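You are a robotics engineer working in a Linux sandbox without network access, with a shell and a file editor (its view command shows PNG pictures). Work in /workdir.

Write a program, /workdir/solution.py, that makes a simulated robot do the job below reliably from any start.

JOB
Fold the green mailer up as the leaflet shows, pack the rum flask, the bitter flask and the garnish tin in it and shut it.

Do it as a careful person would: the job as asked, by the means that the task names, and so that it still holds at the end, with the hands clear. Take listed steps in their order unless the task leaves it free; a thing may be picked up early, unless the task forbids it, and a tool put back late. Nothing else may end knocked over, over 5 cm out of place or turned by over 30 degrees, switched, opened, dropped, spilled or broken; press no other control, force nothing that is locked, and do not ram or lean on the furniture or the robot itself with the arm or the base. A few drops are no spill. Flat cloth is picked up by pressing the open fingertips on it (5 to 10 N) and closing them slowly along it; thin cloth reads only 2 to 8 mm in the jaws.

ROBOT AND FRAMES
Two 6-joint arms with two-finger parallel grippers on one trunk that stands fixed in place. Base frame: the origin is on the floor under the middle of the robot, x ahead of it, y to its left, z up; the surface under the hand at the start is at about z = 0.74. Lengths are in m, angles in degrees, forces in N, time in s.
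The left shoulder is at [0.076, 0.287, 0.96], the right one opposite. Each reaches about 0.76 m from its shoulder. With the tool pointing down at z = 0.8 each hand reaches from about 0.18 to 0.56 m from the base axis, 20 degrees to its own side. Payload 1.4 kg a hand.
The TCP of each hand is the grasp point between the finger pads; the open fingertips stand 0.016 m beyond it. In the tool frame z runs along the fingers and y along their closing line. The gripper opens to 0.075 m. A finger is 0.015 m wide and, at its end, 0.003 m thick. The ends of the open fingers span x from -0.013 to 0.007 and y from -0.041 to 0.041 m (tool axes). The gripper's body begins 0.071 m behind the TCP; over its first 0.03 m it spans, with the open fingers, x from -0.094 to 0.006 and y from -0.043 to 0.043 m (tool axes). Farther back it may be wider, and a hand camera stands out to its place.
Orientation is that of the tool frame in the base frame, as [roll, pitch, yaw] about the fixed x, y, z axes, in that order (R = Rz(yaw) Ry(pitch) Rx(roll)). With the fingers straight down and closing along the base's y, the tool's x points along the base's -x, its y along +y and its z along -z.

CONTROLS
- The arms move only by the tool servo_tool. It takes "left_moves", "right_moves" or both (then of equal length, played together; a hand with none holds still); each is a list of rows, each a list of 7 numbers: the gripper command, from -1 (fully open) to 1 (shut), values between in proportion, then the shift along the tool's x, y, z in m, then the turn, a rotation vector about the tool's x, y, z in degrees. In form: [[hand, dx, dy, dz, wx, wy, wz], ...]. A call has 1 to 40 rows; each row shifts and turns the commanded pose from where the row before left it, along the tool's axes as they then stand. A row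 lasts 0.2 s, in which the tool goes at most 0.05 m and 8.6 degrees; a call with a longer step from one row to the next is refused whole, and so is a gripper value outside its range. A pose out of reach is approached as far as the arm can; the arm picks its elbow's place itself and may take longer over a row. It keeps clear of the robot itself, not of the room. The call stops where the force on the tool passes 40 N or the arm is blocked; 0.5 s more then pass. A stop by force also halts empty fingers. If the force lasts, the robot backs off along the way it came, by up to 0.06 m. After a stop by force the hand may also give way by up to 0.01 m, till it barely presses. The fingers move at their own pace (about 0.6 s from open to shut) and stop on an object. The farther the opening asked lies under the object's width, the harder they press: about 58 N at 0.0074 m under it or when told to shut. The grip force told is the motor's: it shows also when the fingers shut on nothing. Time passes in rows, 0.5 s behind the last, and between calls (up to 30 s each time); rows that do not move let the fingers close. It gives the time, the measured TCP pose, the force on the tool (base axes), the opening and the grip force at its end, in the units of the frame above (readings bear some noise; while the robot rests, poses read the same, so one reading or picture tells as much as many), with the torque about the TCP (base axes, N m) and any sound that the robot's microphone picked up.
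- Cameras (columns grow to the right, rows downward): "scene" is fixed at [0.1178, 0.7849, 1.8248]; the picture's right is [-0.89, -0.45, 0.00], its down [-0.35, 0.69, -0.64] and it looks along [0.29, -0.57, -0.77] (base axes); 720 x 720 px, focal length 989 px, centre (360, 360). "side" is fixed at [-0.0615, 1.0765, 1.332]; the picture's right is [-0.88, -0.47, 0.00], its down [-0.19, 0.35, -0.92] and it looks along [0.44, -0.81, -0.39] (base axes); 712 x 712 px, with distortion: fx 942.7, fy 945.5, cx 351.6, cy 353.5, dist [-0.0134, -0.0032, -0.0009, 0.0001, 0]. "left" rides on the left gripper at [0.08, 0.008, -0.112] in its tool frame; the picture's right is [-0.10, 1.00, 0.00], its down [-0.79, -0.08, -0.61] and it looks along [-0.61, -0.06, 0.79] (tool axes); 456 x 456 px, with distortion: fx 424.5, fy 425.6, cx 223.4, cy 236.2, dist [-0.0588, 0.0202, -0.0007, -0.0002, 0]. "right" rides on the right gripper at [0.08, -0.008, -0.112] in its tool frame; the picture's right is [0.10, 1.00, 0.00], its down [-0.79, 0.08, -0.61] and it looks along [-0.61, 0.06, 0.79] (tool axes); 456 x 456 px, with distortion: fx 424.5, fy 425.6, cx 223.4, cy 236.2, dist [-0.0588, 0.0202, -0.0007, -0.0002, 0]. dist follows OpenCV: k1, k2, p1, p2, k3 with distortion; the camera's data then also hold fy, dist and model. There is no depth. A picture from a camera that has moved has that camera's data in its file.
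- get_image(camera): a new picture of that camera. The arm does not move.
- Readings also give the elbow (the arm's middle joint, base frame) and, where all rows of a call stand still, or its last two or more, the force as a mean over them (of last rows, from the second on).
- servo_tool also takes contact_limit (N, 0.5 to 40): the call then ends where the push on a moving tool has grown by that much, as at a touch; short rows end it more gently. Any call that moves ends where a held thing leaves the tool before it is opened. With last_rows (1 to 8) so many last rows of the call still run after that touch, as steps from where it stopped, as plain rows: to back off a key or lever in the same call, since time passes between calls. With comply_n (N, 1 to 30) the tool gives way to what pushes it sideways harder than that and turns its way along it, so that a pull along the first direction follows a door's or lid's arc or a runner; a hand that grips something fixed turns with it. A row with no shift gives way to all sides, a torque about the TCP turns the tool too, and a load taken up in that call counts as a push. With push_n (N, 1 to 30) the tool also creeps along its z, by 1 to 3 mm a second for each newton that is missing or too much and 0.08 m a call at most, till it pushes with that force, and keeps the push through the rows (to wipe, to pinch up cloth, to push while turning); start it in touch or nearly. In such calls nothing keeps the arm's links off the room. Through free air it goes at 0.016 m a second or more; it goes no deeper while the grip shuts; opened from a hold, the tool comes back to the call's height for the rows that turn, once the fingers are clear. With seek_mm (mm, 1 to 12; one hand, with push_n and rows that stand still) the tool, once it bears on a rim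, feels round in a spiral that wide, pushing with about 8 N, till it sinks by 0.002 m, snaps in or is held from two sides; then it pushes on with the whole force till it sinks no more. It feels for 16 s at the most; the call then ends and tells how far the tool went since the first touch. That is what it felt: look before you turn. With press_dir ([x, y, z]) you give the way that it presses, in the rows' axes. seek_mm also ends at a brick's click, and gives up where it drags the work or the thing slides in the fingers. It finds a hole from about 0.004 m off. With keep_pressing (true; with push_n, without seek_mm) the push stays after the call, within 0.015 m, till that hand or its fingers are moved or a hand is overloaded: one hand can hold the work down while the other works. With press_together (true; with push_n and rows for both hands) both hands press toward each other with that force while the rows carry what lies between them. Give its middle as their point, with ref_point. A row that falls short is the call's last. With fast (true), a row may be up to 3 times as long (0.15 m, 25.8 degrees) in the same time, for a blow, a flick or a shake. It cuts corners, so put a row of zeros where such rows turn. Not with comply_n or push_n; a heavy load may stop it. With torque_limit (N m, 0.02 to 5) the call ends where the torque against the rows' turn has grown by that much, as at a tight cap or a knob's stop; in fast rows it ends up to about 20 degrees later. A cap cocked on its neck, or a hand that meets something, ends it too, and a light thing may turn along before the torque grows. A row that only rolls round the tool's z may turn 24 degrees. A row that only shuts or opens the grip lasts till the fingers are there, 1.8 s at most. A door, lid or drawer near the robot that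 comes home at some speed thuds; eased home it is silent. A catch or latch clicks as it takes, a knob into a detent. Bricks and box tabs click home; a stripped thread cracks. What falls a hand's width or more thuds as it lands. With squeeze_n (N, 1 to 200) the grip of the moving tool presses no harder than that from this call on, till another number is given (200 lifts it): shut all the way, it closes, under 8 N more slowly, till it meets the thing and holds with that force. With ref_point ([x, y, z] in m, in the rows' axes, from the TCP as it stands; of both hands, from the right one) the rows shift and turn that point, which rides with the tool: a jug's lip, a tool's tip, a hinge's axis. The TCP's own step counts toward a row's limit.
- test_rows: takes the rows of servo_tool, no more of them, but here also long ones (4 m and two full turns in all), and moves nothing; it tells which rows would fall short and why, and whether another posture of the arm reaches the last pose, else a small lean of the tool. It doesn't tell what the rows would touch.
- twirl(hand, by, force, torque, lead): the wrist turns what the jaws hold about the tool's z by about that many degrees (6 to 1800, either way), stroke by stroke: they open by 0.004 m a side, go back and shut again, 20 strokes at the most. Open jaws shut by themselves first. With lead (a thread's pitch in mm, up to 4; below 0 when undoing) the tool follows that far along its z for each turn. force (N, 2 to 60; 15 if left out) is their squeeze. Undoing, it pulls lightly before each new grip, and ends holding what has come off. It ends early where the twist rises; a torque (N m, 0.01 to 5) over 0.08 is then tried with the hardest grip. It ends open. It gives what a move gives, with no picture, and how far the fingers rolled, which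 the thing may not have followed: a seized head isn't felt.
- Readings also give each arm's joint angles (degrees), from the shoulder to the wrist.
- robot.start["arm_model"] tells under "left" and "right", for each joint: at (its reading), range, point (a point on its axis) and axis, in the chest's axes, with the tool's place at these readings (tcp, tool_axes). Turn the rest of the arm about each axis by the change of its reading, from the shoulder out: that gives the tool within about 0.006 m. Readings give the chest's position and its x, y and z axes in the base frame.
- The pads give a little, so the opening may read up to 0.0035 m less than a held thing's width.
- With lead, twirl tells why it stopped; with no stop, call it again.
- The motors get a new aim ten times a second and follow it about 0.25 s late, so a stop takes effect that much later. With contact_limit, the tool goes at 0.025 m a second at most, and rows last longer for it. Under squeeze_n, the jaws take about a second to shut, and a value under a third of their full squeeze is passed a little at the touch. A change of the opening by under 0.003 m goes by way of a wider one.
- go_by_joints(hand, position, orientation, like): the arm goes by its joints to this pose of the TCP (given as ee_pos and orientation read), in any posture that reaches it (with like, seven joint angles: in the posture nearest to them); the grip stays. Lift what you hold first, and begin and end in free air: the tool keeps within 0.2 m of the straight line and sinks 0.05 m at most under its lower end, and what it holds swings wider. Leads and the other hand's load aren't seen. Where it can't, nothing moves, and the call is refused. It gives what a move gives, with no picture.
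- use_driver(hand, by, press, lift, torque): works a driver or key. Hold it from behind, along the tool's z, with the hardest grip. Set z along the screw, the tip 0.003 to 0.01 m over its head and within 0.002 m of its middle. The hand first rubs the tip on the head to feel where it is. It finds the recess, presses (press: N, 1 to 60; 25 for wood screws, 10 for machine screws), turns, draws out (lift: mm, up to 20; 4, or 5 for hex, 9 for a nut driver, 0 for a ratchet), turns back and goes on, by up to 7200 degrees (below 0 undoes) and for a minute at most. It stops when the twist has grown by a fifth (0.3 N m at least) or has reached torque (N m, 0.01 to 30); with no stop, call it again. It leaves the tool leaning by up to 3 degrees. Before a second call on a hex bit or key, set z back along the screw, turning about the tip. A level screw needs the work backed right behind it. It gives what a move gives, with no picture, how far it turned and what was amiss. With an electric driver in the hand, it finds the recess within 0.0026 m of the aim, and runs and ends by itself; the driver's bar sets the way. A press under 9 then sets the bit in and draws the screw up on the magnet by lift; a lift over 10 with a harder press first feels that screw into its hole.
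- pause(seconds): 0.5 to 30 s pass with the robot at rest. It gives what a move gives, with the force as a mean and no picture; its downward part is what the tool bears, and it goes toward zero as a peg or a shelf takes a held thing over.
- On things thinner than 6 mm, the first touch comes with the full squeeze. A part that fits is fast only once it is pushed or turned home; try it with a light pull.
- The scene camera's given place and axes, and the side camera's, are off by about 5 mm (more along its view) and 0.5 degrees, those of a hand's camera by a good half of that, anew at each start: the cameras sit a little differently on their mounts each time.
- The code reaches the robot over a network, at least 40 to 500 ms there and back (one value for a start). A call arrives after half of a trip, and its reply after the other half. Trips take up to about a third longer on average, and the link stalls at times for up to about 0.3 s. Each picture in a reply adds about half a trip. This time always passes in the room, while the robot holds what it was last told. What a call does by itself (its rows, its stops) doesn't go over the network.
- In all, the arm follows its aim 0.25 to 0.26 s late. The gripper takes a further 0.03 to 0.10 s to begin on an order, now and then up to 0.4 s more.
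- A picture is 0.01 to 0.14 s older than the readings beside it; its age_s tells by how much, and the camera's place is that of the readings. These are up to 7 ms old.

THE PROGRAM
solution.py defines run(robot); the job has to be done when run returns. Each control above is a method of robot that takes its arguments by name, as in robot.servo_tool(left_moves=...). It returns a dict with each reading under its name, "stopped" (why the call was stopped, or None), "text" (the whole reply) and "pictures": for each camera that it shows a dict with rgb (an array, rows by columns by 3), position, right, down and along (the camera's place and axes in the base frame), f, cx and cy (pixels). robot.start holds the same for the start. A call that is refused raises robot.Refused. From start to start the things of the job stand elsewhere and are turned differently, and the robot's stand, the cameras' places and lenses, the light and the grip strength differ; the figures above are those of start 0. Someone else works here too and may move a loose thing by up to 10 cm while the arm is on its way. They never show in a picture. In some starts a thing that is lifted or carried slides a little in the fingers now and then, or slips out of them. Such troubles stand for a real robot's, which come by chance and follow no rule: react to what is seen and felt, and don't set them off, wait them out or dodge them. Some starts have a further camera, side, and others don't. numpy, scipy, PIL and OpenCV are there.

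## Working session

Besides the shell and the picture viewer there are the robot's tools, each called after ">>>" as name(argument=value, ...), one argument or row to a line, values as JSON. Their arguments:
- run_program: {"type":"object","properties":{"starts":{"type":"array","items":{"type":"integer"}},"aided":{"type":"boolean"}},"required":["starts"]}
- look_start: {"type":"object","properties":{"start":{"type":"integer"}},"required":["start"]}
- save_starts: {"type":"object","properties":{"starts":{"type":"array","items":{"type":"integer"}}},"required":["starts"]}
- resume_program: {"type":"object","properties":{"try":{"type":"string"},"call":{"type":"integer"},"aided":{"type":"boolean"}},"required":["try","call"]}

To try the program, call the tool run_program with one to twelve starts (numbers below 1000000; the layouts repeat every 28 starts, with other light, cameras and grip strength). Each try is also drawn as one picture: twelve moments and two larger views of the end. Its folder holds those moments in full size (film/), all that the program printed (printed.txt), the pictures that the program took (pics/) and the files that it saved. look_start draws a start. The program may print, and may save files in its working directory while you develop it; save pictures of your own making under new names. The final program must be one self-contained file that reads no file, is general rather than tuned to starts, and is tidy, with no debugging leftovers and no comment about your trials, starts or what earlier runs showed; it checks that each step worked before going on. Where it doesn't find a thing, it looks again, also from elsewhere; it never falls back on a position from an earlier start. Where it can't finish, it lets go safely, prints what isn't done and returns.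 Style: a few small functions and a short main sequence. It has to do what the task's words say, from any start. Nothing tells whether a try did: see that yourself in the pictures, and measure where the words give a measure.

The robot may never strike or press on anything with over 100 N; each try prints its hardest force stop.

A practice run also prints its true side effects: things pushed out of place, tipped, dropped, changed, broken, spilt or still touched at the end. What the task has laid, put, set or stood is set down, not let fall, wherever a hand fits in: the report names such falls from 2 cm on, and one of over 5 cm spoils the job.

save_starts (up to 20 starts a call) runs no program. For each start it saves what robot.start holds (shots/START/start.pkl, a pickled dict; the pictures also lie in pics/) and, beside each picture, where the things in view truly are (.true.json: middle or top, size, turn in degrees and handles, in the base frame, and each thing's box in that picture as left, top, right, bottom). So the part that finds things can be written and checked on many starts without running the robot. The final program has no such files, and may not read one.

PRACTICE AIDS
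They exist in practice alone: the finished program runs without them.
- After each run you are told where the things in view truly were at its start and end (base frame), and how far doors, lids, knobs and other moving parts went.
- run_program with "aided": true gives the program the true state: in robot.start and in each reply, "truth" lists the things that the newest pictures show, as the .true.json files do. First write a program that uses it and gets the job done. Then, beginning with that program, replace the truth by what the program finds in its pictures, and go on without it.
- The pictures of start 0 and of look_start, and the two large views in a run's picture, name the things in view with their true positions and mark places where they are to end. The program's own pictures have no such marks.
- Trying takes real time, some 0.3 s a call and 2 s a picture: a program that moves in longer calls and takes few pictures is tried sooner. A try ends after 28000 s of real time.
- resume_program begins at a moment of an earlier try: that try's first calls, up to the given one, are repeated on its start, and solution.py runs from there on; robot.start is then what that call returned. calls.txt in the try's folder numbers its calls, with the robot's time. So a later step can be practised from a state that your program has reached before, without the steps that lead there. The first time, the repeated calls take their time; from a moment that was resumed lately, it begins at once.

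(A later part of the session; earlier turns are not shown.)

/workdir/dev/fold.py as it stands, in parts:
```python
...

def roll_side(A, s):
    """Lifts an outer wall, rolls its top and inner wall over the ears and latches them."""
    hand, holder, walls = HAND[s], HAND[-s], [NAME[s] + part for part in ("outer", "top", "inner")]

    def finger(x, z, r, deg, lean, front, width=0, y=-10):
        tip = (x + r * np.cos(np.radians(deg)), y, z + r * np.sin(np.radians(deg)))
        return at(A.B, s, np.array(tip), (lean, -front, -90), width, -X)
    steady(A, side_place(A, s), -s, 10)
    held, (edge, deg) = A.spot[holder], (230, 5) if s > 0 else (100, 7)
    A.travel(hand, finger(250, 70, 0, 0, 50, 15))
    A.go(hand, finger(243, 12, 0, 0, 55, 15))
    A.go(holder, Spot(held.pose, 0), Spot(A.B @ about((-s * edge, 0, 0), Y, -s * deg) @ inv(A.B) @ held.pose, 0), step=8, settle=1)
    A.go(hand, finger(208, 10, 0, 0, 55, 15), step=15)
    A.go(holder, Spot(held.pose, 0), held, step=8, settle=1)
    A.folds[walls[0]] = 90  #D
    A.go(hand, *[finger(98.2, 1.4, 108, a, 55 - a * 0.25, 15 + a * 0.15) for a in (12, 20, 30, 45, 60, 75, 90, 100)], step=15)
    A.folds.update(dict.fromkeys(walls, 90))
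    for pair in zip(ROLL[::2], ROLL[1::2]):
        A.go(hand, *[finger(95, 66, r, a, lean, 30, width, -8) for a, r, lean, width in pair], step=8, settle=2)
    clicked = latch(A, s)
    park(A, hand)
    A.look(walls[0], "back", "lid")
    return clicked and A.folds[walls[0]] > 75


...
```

View /tmp/m.png

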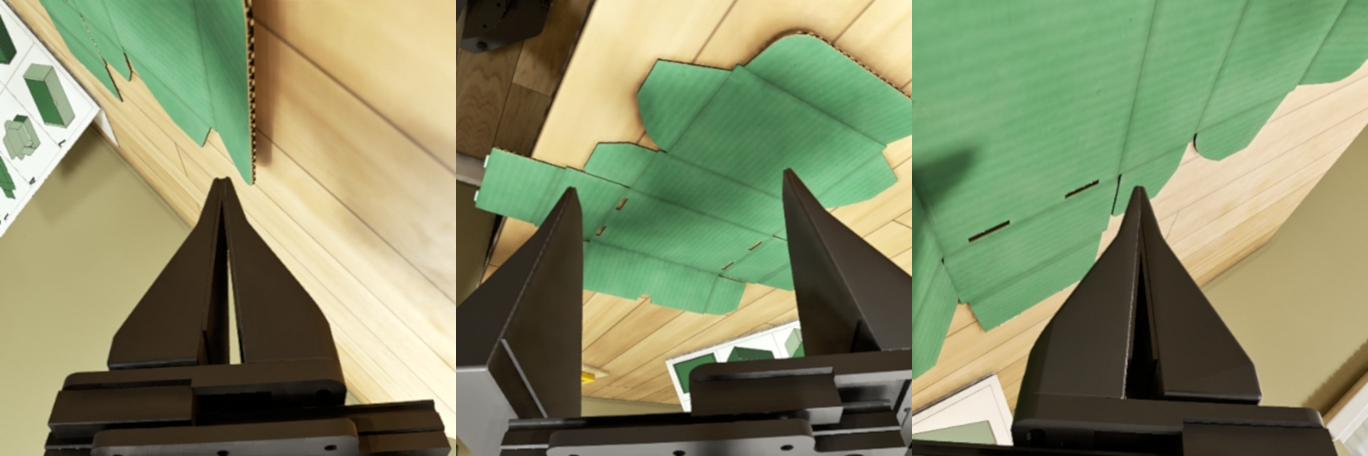

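```bash
cd /workdir; sed -n '/== stage 9/,/== stage 10/p;/== stage 13/,/== stage 14/p' runs/063_start26/log.txt | grep -v "^#.*\(pinch\|let_go\|bring\)" | cut -c1-150 | sed 's/roll_side/rs/;s/box\[.*\]//'
```

```text
== stage 9 roll the right wall call 320 t 709
#321 rs:155 r[251 -10 69]e[1 0 -1]F[0 0 2]w0.0  
#322 rs:156 r[243 -11 12]e[0 -1 0]F[2 -3 4]w0.0  
#323 rs:157 l[-48 -55 50]e[-4 -1 -1]F[0 -1 0]w2.2 fr=81 louter=2  
#324 rs:158 r[209 -11 9]e[1 -1 -1]F[2 -2 2]w0.0  
#325 rs:159 l[-45 -56 32]e[-5 -2 -3]F[-1 0 3]w2.2 fr=86 router=9 rtop=5 rinner=4  
#326 rs:161 r[86 -11 105]e[7 -1 -3]F[8 -2 0]w0.0 louter=1 rfrE=92 router=90 rtop=14 rinner=11  
#327 rs:164 r[93 -1 90]e[-4 0 2]F[1 -1 0]w62.1 rtop=36  
#328 rs:164 r[72 1 55]e[-1 0 2]F[3 -2 2]w69.1 rtop=83  
#329 rs:164 r[72 1 22]e[-5 5 6]F[3 -1 3]w55.4 rfrE=90 rtop=98 rinner=34 
#330 rs:164 r[84 -3 13]e[-6 5 5]F[3 -1 2]w30.0 rbkE=92 rinner=61  
#331 latch:177 r[94 -5 16]e[-1 2 0]F[3 0 0]w8.2 bk=87 rbkE=90 rtop=72 rinner=108  
#332 latch:178 r[94 -5 16]e[-1 2 0]F[4 -2 -1]w8.9  
#333 latch:179 r[95 -5 14]e[0 2 4]F[-3 1 5]w8.9  
#334 latch:180 r[95 -4 15]e[0 3 5]F[0 0 1]w30.0 rtop=76 rinner=103  
#335 latch:177 r[95 -6 14]e[0 1 -2]F[-4 3 -1]w8.2  
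#336 latch:178 r[95 -6 14]e[0 1 -2]F[-4 2 -1]w8.9  
#337 latch:179 r[96 -6 13]e[1 1 3]F[2 -1 3]w8.9  
#338 latch:180 r[95 -6 10]e[0 1 0]F[-1 0 1]w30.2  
#339 latch:177 r[96 -7 12]e[1 0 -4]F[-5 4 -1]w8.5 rtop=78  
#340 latch:178 r[98 -8 14]e[3 -1 -2]F[5 -2 -3]w9.2  
#341 latch:179 r[95 -7 10]e[0 0 0]F[-5 3 0]w9.2  
#342 latch:180 r[95 -6 11]e[0 1 1]F[-1 1 0]w30.0 rinner=101  
#343 latch:183 r[95 -50 81]e[0 0 -3]F[-7 3 0]w30.0  
#344 latch:185 r[90 -6 85]e[-1 0 0]F[3 -2 1]w0.0  
#345 latch:186 r[91 -7 72]e[0 -1 3]F[4 -3 3]w0.0 rtop=82 rinner=97  HEARD: CLICK, CLICK 
#346 latch:187 r[92 -11 63]e[1 -5 -2]F[2 -3 23]w0.0 fr=88 rtop=94 rinner=86 
#347 latch:188 r[90 -6 88]e[-1 0 -2]F[-8 5 0]w0.0  
#348 latch:189 r[159 -18 99]e[-1 -2 -1]F[-8 6 0]w0.0  
#349 rs:166 r[513 -106 185]e[0 -2 0]F[0 3 1]w74.8  
  look rs:167 v3 n443 sh0.89 err[-3.2 3.2 0.4] bk:86>86(1)/87 lid:1>0(1)/0 router:90>88(1)/?
== stage 10 fold the left back ear in call 353 t 774
== stage 13 roll the left wall call 403 t 888
#404 rs:155 l[-251 -12 71]e[-1 -2 1]F[4 -5 0]w0.0 
#405 rs:156 l[-243 -12 14]e[0 -2 2]F[4 -4 3]w0.0 
#406 rs:157 r[54 -56 37]e[2 -1 0]F[-2 2 1]w2.1  
#407 rs:158 l[-208 -12 10]e[0 -2 0]F[-3 2 -1]w0.0  
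#408 rs:159 r[51 -56 30]e[3 -1 -2]F[2 -1 12]w2.1 louter=10 ltop=6 linner=6 
#409 rs:161 l[-84 -10 106]e[-4 0 -1]F[-3 2 1]w0.0 louter=90 ltop=13 linner=11 
#410 rs:164 l[-96 -1 90]e[1 0 1]F[0 -2 2]w62.5 ltop=30 linner=13 
#411 rs:164 l[-73 2 54]e[0 1 2]F[-1 0 3]w72.6 ltop=78 linner=11 
#412 rs:164 l[-74 0 21]e[4 4 5]F[-1 2 1]w54.3 ltop=99 linner=33 
#413 rs:164 l[-86 -2 12]e[3 6 3]F[0 0 1]w30.2 lbkE=92 linner=60 
#414 latch:177 l[-97 -5 16]e[-2 2 0]F[-1 4 -7]w8.6 lbkE=90 ltop=71 linner=109  
#415 latch:178 l[-97 -6 16]e[-2 1 0]F[-2 2 -6]w9.1  
#416 latch:179 l[-97 -6 13]e[-2 1 3]F[-2 -3 9]w9.2 ltop=74 linner=106  
#417 latch:180 l[-98 -6 13]e[-3 1 3]F[-1 0 1]w30.2 ltop=76 linner=103  
#418 latch:177 l[-97 -6 15]e[-2 1 -1]F[-2 2 -1]w8.5  
#419 latch:178 l[-98 -7 15]e[-3 0 -1]F[-1 3 0]w9.0  
#420 latch:179 l[-98 -7 12]e[-3 0 2]F[-2 -2 9]w9.0  
#421 latch:180 l[-99 -6 13]e[-4 1 3]F[0 0 -1]w29.9  
#422 latch:177 l[-98 -7 15]e[-3 0 -1]F[-3 3 -4]w8.5 ltop=78  
#423 latch:178 l[-98 -8 15]e[-3 -1 -1]F[-2 0 -3]w8.9  
#424 latch:179 l[-98 -7 13]e[-3 0 3]F[-3 -1 7]w8.9 fr=88  
#425 latch:180 l[-98 -6 13]e[-3 1 3]F[-1 0 -1]w30.0 linner=101  
#426 latch:183 l[-94 -50 84]e[1 0 0]F[0 3 -1]w30.0  
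#427 latch:185 l[-89 -6 85]e[1 0 0]F[0 -2 0]w0.1  
#428 latch:186 l[-89 -7 70]e[1 -1 1]F[-1 0 2]w0.1  
#429 latch:187 l[-86 -26 53]e[5 -20 -12]F[0 -2 0]w0.1 rtop=93  
#430 latch:188 l[-89 -7 90]e[1 -1 0]F[1 0 -4]w0.1  
#431 latch:189 l[-160 -17 101]e[1 -1 1]F[0 3 -2]w0.1  
#432 rs:166 l[-325 -157 186]e[1 0 1]F[1 -1 0]w74.9  
  look rs:167 v3 n371 sh0.83 err[1.9 2.9 -0.6] bk:88>89(1)/88 lid:2>-0(2)/1 louter:90>91(2)/? !linner:90>90(2)/101 FIX
#436 rs:155 l[-250 -12 71]e[0 -2 1]F[4 -4 1]w0.0  
#437 rs:156 l[-242 -11 13]e[1 -1 1]F[5 -4 2]w0.0  
#438 rs:157 r[55 -58 38]e[-1 0 0]F[-3 1 0]w2.1  
#439 rs:158 l[-207 -12 9]e[1 -2 -1]F[-3 2 -1]w0.0  
#440 rs:159 r[53 -57 30]e[1 1 -2]F[0 -1 11]w2.1 
#441 rs:161 l[-78 -10 108]e[2 0 0]F[0 2 0]w0.0 
#442 rs:164 l[-95 -1 88]e[2 -1 0]F[1 -2 0]w62.2 
#443 rs:164 l[-72 1 53]e[1 1 0]F[-2 0 1]w70.2 
#444 rs:164 l[-77 -4 17]e[1 0 1]F[-1 -1 1]w55.5 
#445 rs:164 l[-88 -8 8]e[2 0 0]F[-1 0 -1]w30.5 
#446 latch:177 l[-96 -10 14]e[-1 -3 -2]F[-2 1 -8]w8.3 ltop=80  
#447 latch:178 l[-96 -10 14]e[-1 -3 -2]F[-2 1 -8]w9.2  
#448 latch:179 l[-96 -10 10]e[-1 -3 0]F[-2 0 2]w9.2  HEARD: CLICK, CLICK 
#449 latch:180 l[-95 -9 9]e[0 -2 -1]F[0 -2 1]w30.4  
#450 latch:183 l[-93 -49 84]e[2 0 0]F[0 3 -1]w30.4  
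#451 latch:189 l[-164 -59 95]e[1 0 1]F[1 -2 -1]w30.4  
#452 rs:166 l[-322 -158 185]e[2 0 1]F[1 -2 -1]w74.2  
  look rs:167 v3 n387 sh0.81 err[1.8 3.3 -0.7] bk:89>90(1)/88 lid:-0>-1(2)/1 louter:90>91(2)/? !linner:90>90(2)/99 FIX
== stage 14 pack the goods call 456 t 990
```

```bash
cd /workdir; sed -n '/== stage 14/,/== stage 15/p' runs/063_start26/log.txt | grep -v "^#.*\(pinch\|let_go\|bring\)\|look" | cut -c1-130 | sed 's/box\[.*\]//'; cat dev/../runs/063_start26/printed.txt | tail -3
```

```text
== stage 14 pack the goods call 456 t 990
#482 pack:106 l[-346 55 186]e[1 -1 1]F[2 -2 -1]w74.9  
spot -55 0.71 [ 0.606 -0.366  0.75 ] 0.4
spot 55 0.82 [ 0.588 -0.276  0.75 ] 0.63
spot 0 0.86 [ 0.563 -0.185  0.75 ] 0.16
#488 fetch:74 r[552 -110 88]e[0 -2 1]F[-4 -2 1]w74.9 
spot -55 0.55 [ 0.606 -0.364  0.75 ] 0.78
#490 fetch:76 r[560 -85 47]e[0 -4 2]F[-4 -4 1]w64.0 
#491 fetch:77 r[563 -71 16]e[-1 -3 2]F[-3 -2 1]w64.0 
#492 fetch:78 r[563 -70 16]e[0 -2 2]F[0 -1 2]w41.6 
#493 fetch:79 r[555 -94 69]e[-1 -3 -1]F[3 5 -2]w41.6 
#494 stow:90 r[201 -23 94]e[1 -3 -1]F[-1 3 -1]w41.6 
#495 stow:91 r[-54 5 27]e[1 -3 0]F[-1 0 1]w41.6 
#496 stow:92 r[-54 7 14]e[1 -1 2]F[0 1 2]w41.6 
#497 stow:95 r[-56 8 14]e[-1 0 2]F[2 -4 2]w46.1 
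#498 stow:98 r[200 -22 100]e[0 -2 0]F[0 5 -1]w49.0  
#499 pack:119 r[328 -279 186]e[0 -1 0]F[0 1 1]w75.2 
spot 55 0.81 [ 0.588 -0.276  0.75 ] 0.62
spot 0 0.86 [ 0.563 -0.185  0.75 ] 0.16
#505 fetch:74 r[463 -76 87]e[0 -3 0]F[-2 -2 0]w75.2 
spot 55 0.68 [ 0.589 -0.272  0.75 ] 0.98
#507 fetch:76 r[471 -49 46]e[0 -3 1]F[-3 -5 1]w64.3 
#508 fetch:77 r[477 -36 15]e[0 -3 1]F[0 -2 2]w64.3 
#509 fetch:78 r[477 -34 15]e[1 -1 1]F[0 1 0]w41.8 
#510 fetch:79 r[467 -59 67]e[-1 -4 -3]F[2 5 -2]w41.8 
#511 stow:90 r[200 -22 93]e[0 -2 -2]F[-1 6 -2]w41.8 
#512 stow:91 r[54 5 27]e[-1 -3 -1]F[-2 3 -1]w41.8 
#513 stow:92 r[54 10 16]e[-1 2 4]F[-1 3 3]w41.8 
#514 stow:95 r[54 10 16]e[-1 2 4]F[-1 1 1]w45.5 
#515 stow:98 r[200 -22 99]e[0 -2 -1]F[-1 0 -2]w49.4 
#516 pack:119 r[330 -277 186]e[-1 -1 1]F[1 1 0]w75.1 
spot 0 0.85 [ 0.563 -0.185  0.75 ] 0.16
#522 fetch:74 r[379 -45 87]e[-1 -2 0]F[0 -3 1]w75.1 
spot 0 0.77 [ 0.562 -0.184  0.75 ] 0.89
#524 fetch:76 r[385 -21 45]e[-1 -3 0]F[-1 -3 1]w69.8 
#525 fetch:77 r[389 -7 15]e[0 -3 1]F[-1 -2 2]w69.8 
#526 fetch:78 r[389 -7 15]e[0 -3 1]F[0 -1 1]w47.4 
#527 fetch:79 r[383 -30 69]e[-1 -3 -1]F[0 0 0]w17.6 stopped in row 4 (right hand): the held thing left the tool; the commanded pos
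While trying to pack the goods: stopped in row 4 (right hand): the held thing left the tool; the commanded pose is now the measure
#528 get_clear:20 l[-348 51 186]e[0 0 0]F[0 -1 -1]w74.9 
#529 get_clear:21 l[-364 52 272]e[0 1 -1]F[0 -1 -2]w74.9 
#530 get_clear:20 r[384 -30 70]e[1 0 0]F[-1 -1 0]w19.9 
#531 get_clear:21 r[376 -57 150]e[0 1 0]F[0 0 0]w19.9 
#532  l[-348 50 185]e[1 -1 1]F[-1 2 2]w74.9 
#533  r[330 -275 185]e[0 1 0]F[0 -1 0]w74.7 
spot 0 0.85 [ 0.547 -0.187  0.75 ] 0.08
#542 fetch:74 r[375 -61 87]e[1 -1 0]F[0 -2 1]w74.7 
spot 0 0.76 [ 0.546 -0.187  0.75 ] 0.72
#544 fetch:76 r[381 -36 45]e[0 -1 0]F[-1 -2 0]w70.3 
#545 fetch:77 r[385 -22 15]e[0 -1 1]F[-1 -3 1]w70.3 
#546 fetch:78 r[385 -21 15]e[0 0 1]F[0 0 1]w47.4 
#547 fetch:79 r[379 -45 69]e[1 -1 -1]F[2 4 -1]w47.4 
#548 stow:90 r[202 -22 92]e[2 -2 -3]F[0 -6 0]w47.4 
#549 stow:91 r[2 8 23]e[2 0 1]F[-2 1 0]w47.4 
#550 stow:92 r[2 7 8]e[2 -1 1]F[0 0 2]w47.4 
#551 stow:95 r[2 8 8]e[2 0 1]F[1 -3 1]w52.4 
#552 stow:98 r[201 -21 100]e[1 -1 0]F[-1 5 -1]w55.2 
#553 pack:119 r[331 -278 186]e[1 -1 1]F[1 2 1]w74.9 
== stage 15 fold the right wing call 554 t 1162
While trying to pack the goods: stopped in row 4 (right hand): the held thing left the tool; the commanded pose is now the measured one.
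```

```bash
cd /workdir; ls; wc -l dev/*.py; cat solution.py
```

```text
dev
dev_aided
mont.py
pics
runs
shots
solution.py
start0
viz.py
   107 dev/aid.py
    54 dev/arm0.py
    36 dev/arm1.py
    26 dev/cal0.py
    33 dev/cal1.py
    19 dev/cal2.py
    40 dev/cal3.py
    29 dev/cal4.py
    24 dev/cal5.py
    18 dev/cal6.py
    45 dev/chk.py
    20 dev/col.py
   154 dev/core.py
    41 dev/des.py
    11 dev/des2.py
    77 dev/dry.py
    37 dev/exp.py
   168 dev/eyes.py
    20 dev/far.py
    52 dev/fit0.py
   264 dev/fold.py
    53 dev/goods.py
   181 dev/hold.py
   114 dev/kin.py
    10 dev/lay.py
    18 dev/lay2.py
    21 dev/lk.py
    48 dev/main.py
    39 dev/model.py
   120 dev/pack.py
    15 dev/probe.py
    17 dev/rp.py
    25 dev/shape.py
    56 dev/srch.py
   386 dev/steps_aided.py
   130 dev/steps_old.py
    18 dev/t.py
     9 dev/t2.py
    18 dev/t3.py
   147 dev/vision.py
    24 dev/vt.py
  2724 total
import sys; sys.path[:0]=['/workdir/dev','/workdir']
from aid import *
def run(robot):
    drive(robot,fix=True)
```

```bash
cd /workdir; cat dev/fold.py
```

```text
from hold import *

CREASES = {"front": (frame((0, -0.0565, 0)), 62.9, 23), "flap": (frame((0, 0.2292, 0), rot(Z, 180)), 56.6, 16)}
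SWEEP = {0: (-35, 50, 180), 30: (-30, 45, 180), 45: (-30, 45, 180), 75: (-15, 28, 180), 100: (-10, 25, 180)}
LID = {50: (68, -15, -90, 16), 70: (68, 10, -65, 12), 90: (60, 15, -60, 9), 110: (45, 15, -60, 5), 160: (45, 15, -60, 2)}
EARS = {"back": {0: (48, 10, -80), 30: (48, 5, -85), 60: (48, -17, -105), 75: (45, -27, -125), 90: (40, -36, -135),
                 120: (25, -48, -130), 150: (17, -56, -138), 175: (5, -58, -138)},
        "front": {0: (20, -30, -135), 60: (15, -40, -135), 90: (25, -35, -135), 120: (30, -30, -135), 140: (40, -25, -135), 158: (45, -15, -125)}}
ROLL = ((118, 44, 30, 0), (125, 44, 30, 62), (150, 46, 30, 66), (178, 52, 30, 70), (200, 58, 24, 69), (225, 62, 16, 55),
        (240, 61, 10, 42), (250, 60, 5, 30))
WINGS = {1: {30: (55, -20, -30), 60: (55, -50, -60), 145: (55, -50, -60), 170: (55, -65, -60)},
         -1: {0: (-55, 10, -195), 30: (-70, -5, -165), 60: (-70, -20, -150), 120: (-70, -20, -150), 145: (-55, -35, -150),
              170: (-40, -50, -150)}}
GIVE = {-10: (87, 0), 0: (88, 0), 15: (92, 6), 45: (92, 6), 90: (90, 0), 120: (85, -3), 170: (83, -10)}


def ratchet(A, name):
    """Creases a flat panel: one finger pins beside its crease while the other levers its edge up."""
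    crease, length, enough = CREASES[name]
    if name == "flap":
        bring(A, BACK_PLACE)

    def astride(hold, z, lean, width=75, push=0):
        return hand_at(A.B @ crease, (hold.x, 6.5, z), (hold.side, lean, hold.camera), width, Y, (0, push / 5, -push))
    hold = max(HOLDS, key=lambda hold: comfort(hold, astride(hold, 0, -3), astride(hold, 0, 38, 60), astride(hold, 60, 0)))
    hand, tight = hold.hand, length - 18
    park(A, OTHER[hand])
    A.travel(hand, astride(hold, 60, 0))
    confirm(A, name)
    for lean in (-5, -3) * 4:
        if A.folds[name] > enough:
            break
        A.go(hand, astride(hold, 10, -2))
        A.go(hand, astride(hold, 0, -2), step=5, settle=1)
        A.go(hand, astride(hold, CARD, lean, 75, 14), step=8, settle=1)
        A.go(hand, *[closed(astride(hold, CARD, lean, length + 7, 14), w) for w in np.linspace(72, length - 5, 6)], settle=2, squeeze_n=10)
        width = A.width(hand)
        A.go(hand, *[closed(astride(hold, CARD, a, width, 18), tight) for a in (12, 25, 38)], settle=2)
        A.go(hand, closed(astride(hold, CARD, 35, width, 10), 75), settle=2)
        A.go(hand, astride(hold, 15, 10), astride(hold, 30, 0), settle=1)
        A.folds[name] += 7
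        A.look(name)
    A.go(hand, astride(hold, 90, 0))
    return A.folds[name] > enough - 3


def raise_back(A):
    """The right hand pins the base while the left one, hooked under the flap, folds the back wall over."""
    def base(z, push):
        return hand_at(A.B, (0, 0, z), (-20, -40, 185), push=-Z * push)

    def behind(a, y=272, under=-4):
        return hand_at(A.B, on_panel("lid", {"back": a}, -30, y, under), between(SWEEP, a))
    bring(A, BACK_PLACE)
    A.travel("left", shifted(behind(0), A.B, (0, 35, 60)))
    A.travel("right", base(70, 0))
    confirm(A, "flap")
    pin(A, "right", base)
    A.go("left", shifted(behind(0), A.B, (0, 35, 0)))
    A.go("left", behind(0), step=10, settle=1)
    A.go("left", *[behind(a) for a in (8, 16, 24, 32, 40, 50, 60, 70, 80, 90, 103)], step=20, settle=2)
    A.folds.update(back=41)  #D
    A.go("left", *[behind(a) for a in (85, 70, 55, 40)], behind(40, 218, 6))
    A.go("left", *[behind(a, 228 - a / 4, 3) for a in (55, 70, 85, 100, 112, 122)], step=20, settle=5)
    A.go("left", *[behind(a, 222, 3) for a in (100, 85, 70, 55)], behind(50, 250, 3), settle=1)
    A.folds.update(back=58, flap=5)
    unpin(A, "right")
    A.look("back", "lid", "flap")
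    top = on_panel("flap", A.folds, -30, 286)
    A.go("left", hand_at(A.B, top + (0, 35, -20), (-25, 15, 180)), hand_at(A.B, top + (0, 20, 25), (-30, 0, 180)))
    park(A, "right")
    A.go("left", hand_at(A.B, top + (0, -120, 25), (-30, 0, 180), 75))
    A.look("back", "lid", "flap", "front")
    return A.folds["back"] > 48


def behind_lid(A, s, a, x=100, y=182, push=0):
    *angles, under = between(LID, a) if s > 0 else (18, 5, -180, 7)
    return at(A.B, s, on_panel("lid", {"back": a}, x, y, under), angles, push=push)


def reach_behind_lid(A, s, a):
    outside = shifted(behind_lid(A, s, a), A.B, (65 * s, 0, 0))
    A.travel(HAND[s], backed(outside, 40))
    A.go(HAND[s], outside, behind_lid(A, s, a), step=20)


def overbend_back(A):
    """Presses the back wall far forward for a while, so that it stays upright by itself."""
    def outer_wall(z, push):
        return at(A.B, -1, (155, 10, z), (33, -5, -90), push=push)
    bring(A, side_place(A, 1))
    park(A, *SIDE)
    confirm(A, "back", "lid", "flap", "front")
    A.travel("left", shifted(outer_wall(60, 0), A.B, (-15, 0, 0)))
    pin(A, "left", outer_wall)
    reach_behind_lid(A, 1, min(A.folds["back"], 75) - 3)
    A.go("right", *[behind_lid(A, 1, a) for a in (70, 85, 100, 115, 126, 136)], step=15)
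    A.go("right", behind_lid(A, 1, 136, 72, 126), step=12)
    A.go("right", *[behind_lid(A, 1, a, 72, 126, push) for a, push in ((143, 6), (150, 13), (154, 22))], step=6, settle=5)
    A.robot.pause(seconds=12)
    A.folds.update({"back": 86, "left back ear": -30, "right back ear": -30})
    A.go("right", *[behind_lid(A, 1, a, 72, 126) for a in (150, 140, 125, 110, 95, 80, 75)], step=15)
    A.go("right", shifted(A.spot["right"], A.B, (110, 5, 10)))
    unpin(A, "left")
    park(A, *SIDE)
    A.look("back", "lid", "flap", "front", "left back ear", "right back ear")
    return A.folds["back"] > 75


def fold_ear(A, s, wall):
    """Sweeps an ear inward and well past square, so that it springs back to about a right angle."""
    hand, ear = HAND[s], NAME[s] + wall + " ear"

    def behind(a, off=0):
        tip = on_panel(ear, {wall: A.folds[wall], ear: a}, s * 137, 70.5 if wall == "back" else -70.5, 4 + off)
        return hand_at(A.B, tip, mirrored(s, between(EARS[wall], a)))
    steady(A, side_place(A, s), -s, 10)
    first = min(A.folds[ear], 0) - 4
    outside = shifted(behind(first, 8), A.B, (30 * s, 0, 0))
    A.travel(hand, raised(outside, 70))
    A.go(hand, outside, behind(first, 8), step=20)
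    A.go(hand, *[behind(a) for a in (first / 2, 0, 20, 40, 60, 75, 90, 105, 120, 135, 150, 165, 178)], step=10, settle=8)
    A.folds[ear] = 90
    A.go(hand, *[behind(a) for a in (160, 140, 120, 100, 80)], behind(75, 4), step=15)
    A.go(hand, shifted(A.spot[hand], A.B, (25 * s, 0, 70)))
    park(A, hand)
    A.look(ear, "back", "lid")
    return A.folds[ear] > 60


def stand_back(A, s):
    """Nudges the back wall upright again, which draws its ear down to the base."""
    hand = HAND[s]
    steady(A, side_place(A, s), -s, 10)
    reach_behind_lid(A, s, min(A.folds["back"], 84) - 6)
    A.go(hand, behind_lid(A, s, 89), step=6, settle=2)
    A.folds["back"] = 87
    A.go(hand, behind_lid(A, s, 78), step=10)
    A.go(hand, shifted(A.spot[hand], A.B, (85 * s, 0, 0)))
    park(A, hand)
    A.look("back", "lid")
    return A.folds["back"] > 82


def roll_side(A, s):
    """Lifts an outer wall, rolls its top and inner wall over the ears and latches them."""
    hand, holder, walls = HAND[s], HAND[-s], [NAME[s] + part for part in ("outer", "top", "inner")]

    def finger(x, z, r, deg, lean, front, width=0, y=-10):
        tip = (x + r * np.cos(np.radians(deg)), y, z + r * np.sin(np.radians(deg)))
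        return at(A.B, s, np.array(tip), (lean, -front, -90), width, -X)
    steady(A, side_place(A, s), -s, 10)
    held, (edge, deg) = A.spot[holder], (230, 5) if s > 0 else (100, 7)
    A.travel(hand, finger(250, 70, 0, 0, 50, 15))
    A.go(hand, finger(243, 12, 0, 0, 55, 15))
    A.go(holder, Spot(held.pose, 0), Spot(A.B @ about((-s * edge, 0, 0), Y, -s * deg) @ inv(A.B) @ held.pose, 0), step=8, settle=1)
    A.go(hand, finger(208, 10, 0, 0, 55, 15), step=15)
    A.go(holder, Spot(held.pose, 0), held, step=8, settle=1)
    A.folds[walls[0]] = 90  #D
    A.go(hand, *[finger(98.2, 1.4, 108, a, 55 - a * 0.25, 15 + a * 0.15) for a in (12, 20, 30, 45, 60, 75, 90, 100)], step=15)
    A.folds.update(dict.fromkeys(walls, 90))
    for pair in zip(ROLL[::2], ROLL[1::2]):
        A.go(hand, *[finger(95, 66, r, a, lean, 30, width, -8) for a, r, lean, width in pair], step=8, settle=2)
    clicked = latch(A, s)
    park(A, hand)
    A.look(walls[0], "back", "lid")
    return clicked and A.folds[walls[0]] > 75


def latch(A, s):
    """Squeezes the double wall and drags it down till its tabs click, then presses on its top."""
    hand, clicks = HAND[s], A.clicks
    astride = lambda z: at(A.B, s, (95, -7, z), (0, -30, -90))
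    on_top = lambda z, push=0: at(A.B, s, (90.5, -6, z), (0, -20, -45), push=push)
    for _ in range(3):
        A.go(hand, astride(16), step=4, settle=4, squeeze_n=200)
        A.jaws(hand, 0, squeeze_n=7)
        A.go(hand, astride(10), step=2, settle=2)
        A.jaws(hand, 30)
        if A.clicks > clicks:
            break
    A.go(hand, backed(A.spot[hand], 85), squeeze_n=200)
    if A.clicks == clicks:
        A.go(hand, on_top(85), settle=2)
        A.go(hand, on_top(69), step=5, settle=1)
        A.go(hand, on_top(65, 18), step=8, settle=2)
        A.go(hand, on_top(90))
    A.go(hand, shifted(A.spot[hand], A.B, (70 * s, -10, 10)))
    return A.clicks > clicks


def fold_wing(A, s):
    """Sweeps a wing of the lid inward and well past square."""
    hand, wing = HAND[s], NAME[s] + "wing"

    def behind(a, off=0, pressing=True):
        back, lid = between(GIVE, a if pressing else -10)
        return hand_at(A.B, on_panel(wing, {"back": back, "lid": lid, wing: a}, s * 130, 178, 4 + off), between(WINGS[s], a))
    steady(A, LAST_PLACE, -s, 6)
    outside = shifted(behind(-10, 8), A.B, (45 * s, 0, 0))
    A.travel(hand, shifted(outside, A.B, (20 * s, -40, 20)))
    A.go(hand, outside, behind(-10, 8), step=20)
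    A.go(hand, *[behind(a) for a in (*range(0, 151, 15), 160, 168)], step=10, settle=2)
    A.folds[wing] = 92
    A.go(hand, *[behind(a, 0, False) for a in (150, 130, 110, 90, 75)], step=15)
    A.go(hand, shifted(A.spot[hand], A.B, (50 * s, -10, 10)))
    park(A, hand)
    A.look(wing, "back", "lid", "flap")
    return A.folds[wing] > 78


def crease_flap(A):
    """Pinches the tuck flap at the top of the open lid and holds it folded forward for a while."""
    def pinching(a, width=0):
        folds = {**A.folds, "flap": a}
        return hand_at(A.B, on_panel("flap", folds, 0, 251), (-15, 90 - folds["back"] - folds["lid"] - a, 180), width)
    if A.hold:
        let_go(A)
    bring(A, LAST_PLACE)
    park(A, *SIDE)
    confirm(A, "back", "lid", "flap")
    start = pinching(A.folds["flap"], 50)
    A.travel("left", shifted(backed(start, 50), A.B, (-90, -40, 0)))
    A.go("left", backed(start, 50), start, step=15, settle=1)
    A.jaws("left", 0, squeeze_n=200)
    A.go("left", *[pinching(a) for a in np.linspace(A.folds["flap"], 95, 9)], turn=5, settle=1)
    A.robot.pause(seconds=6)
    A.folds["flap"] = 52
    A.go("left", *[pinching(a) for a in (80, 65, 52)])
    A.jaws("left", 35)
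    A.go("left", backed(A.spot["left"], 55))
    park(A, "left")
    A.look("back", "lid", "flap")
    return A.folds["flap"] > 38


def shut(A):
    """Leads the lid down by its flap, steers the flap in behind the front wall and presses the lid home."""
    def on_flap(ajar, flap, push=0, y=37, most=20, off=0):
        lean = min(ajar - np.degrees(np.arcsin(y * np.sin(np.radians(flap)) / 56)), most)
        tip = on_panel("flap", {"back": 90, "lid": 90 - ajar, "flap": flap}, 0, 229.2 + y, 1.5 + off)
        return hand_at(A.B, tip, (0, lean, 180), 58, -Y, (0, 0.4 * push, -push))

    def on_lid(ajar, y, off=0, push=0):
        return hand_at(A.B, on_panel("lid", {"back": 90, "lid": 90 - ajar}, 0, 119.5 + y, 2 + off), (0, 0, 180), 72, Y, -Z * push)
    park(A, "right")
    confirm(A, "back", "lid", "flap")
    first = lambda off: on_flap(180 - A.folds["back"] - A.folds["lid"], A.folds["flap"], 0, 44, -15, off)
    A.travel("left", shifted(first(35), A.B, (-90, -20, 0)))
    A.go("left", first(30), first(3), step=15)
    A.folds.update(back=90, lid=90, flap=90)
    A.go("left", on_flap(75, 64, 2, 43, -5), on_flap(65, 76, 3, 40, 8), step=8)
    for way in (((56, 90, 4), (53, 105, 6), (50, 120, 8)), ((42, 122, 8), (34, 122, 8)), ((27, 120, 7), (22, 117, 6), (18, 114, 6))):
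        A.go("left", *[on_flap(*key) for key in way], step=6, turn=4, settle=1)
    A.go("left", on_lid(17, 45, 0, 8), step=4, turn=4, settle=1)
    A.go("left", on_lid(8, 47, 0, 12), step=4, settle=2)
    A.go("left", on_lid(8, 47, 10), on_lid(8, 88, 14), step=12, settle=1)
    A.go("left", *[on_lid(ajar, 88, 0, 4) for ajar in (8, 4, 0)], on_lid(0, 88, 0, 6), step=6, settle=2)
    A.robot.pause(seconds=8)
    A.go("left", on_lid(0, 88, 25), on_lid(0, 88, 60), step=12)
    park(A, "left")
    A.look("lid", "front")
    return A.folds["lid"] > 80
```

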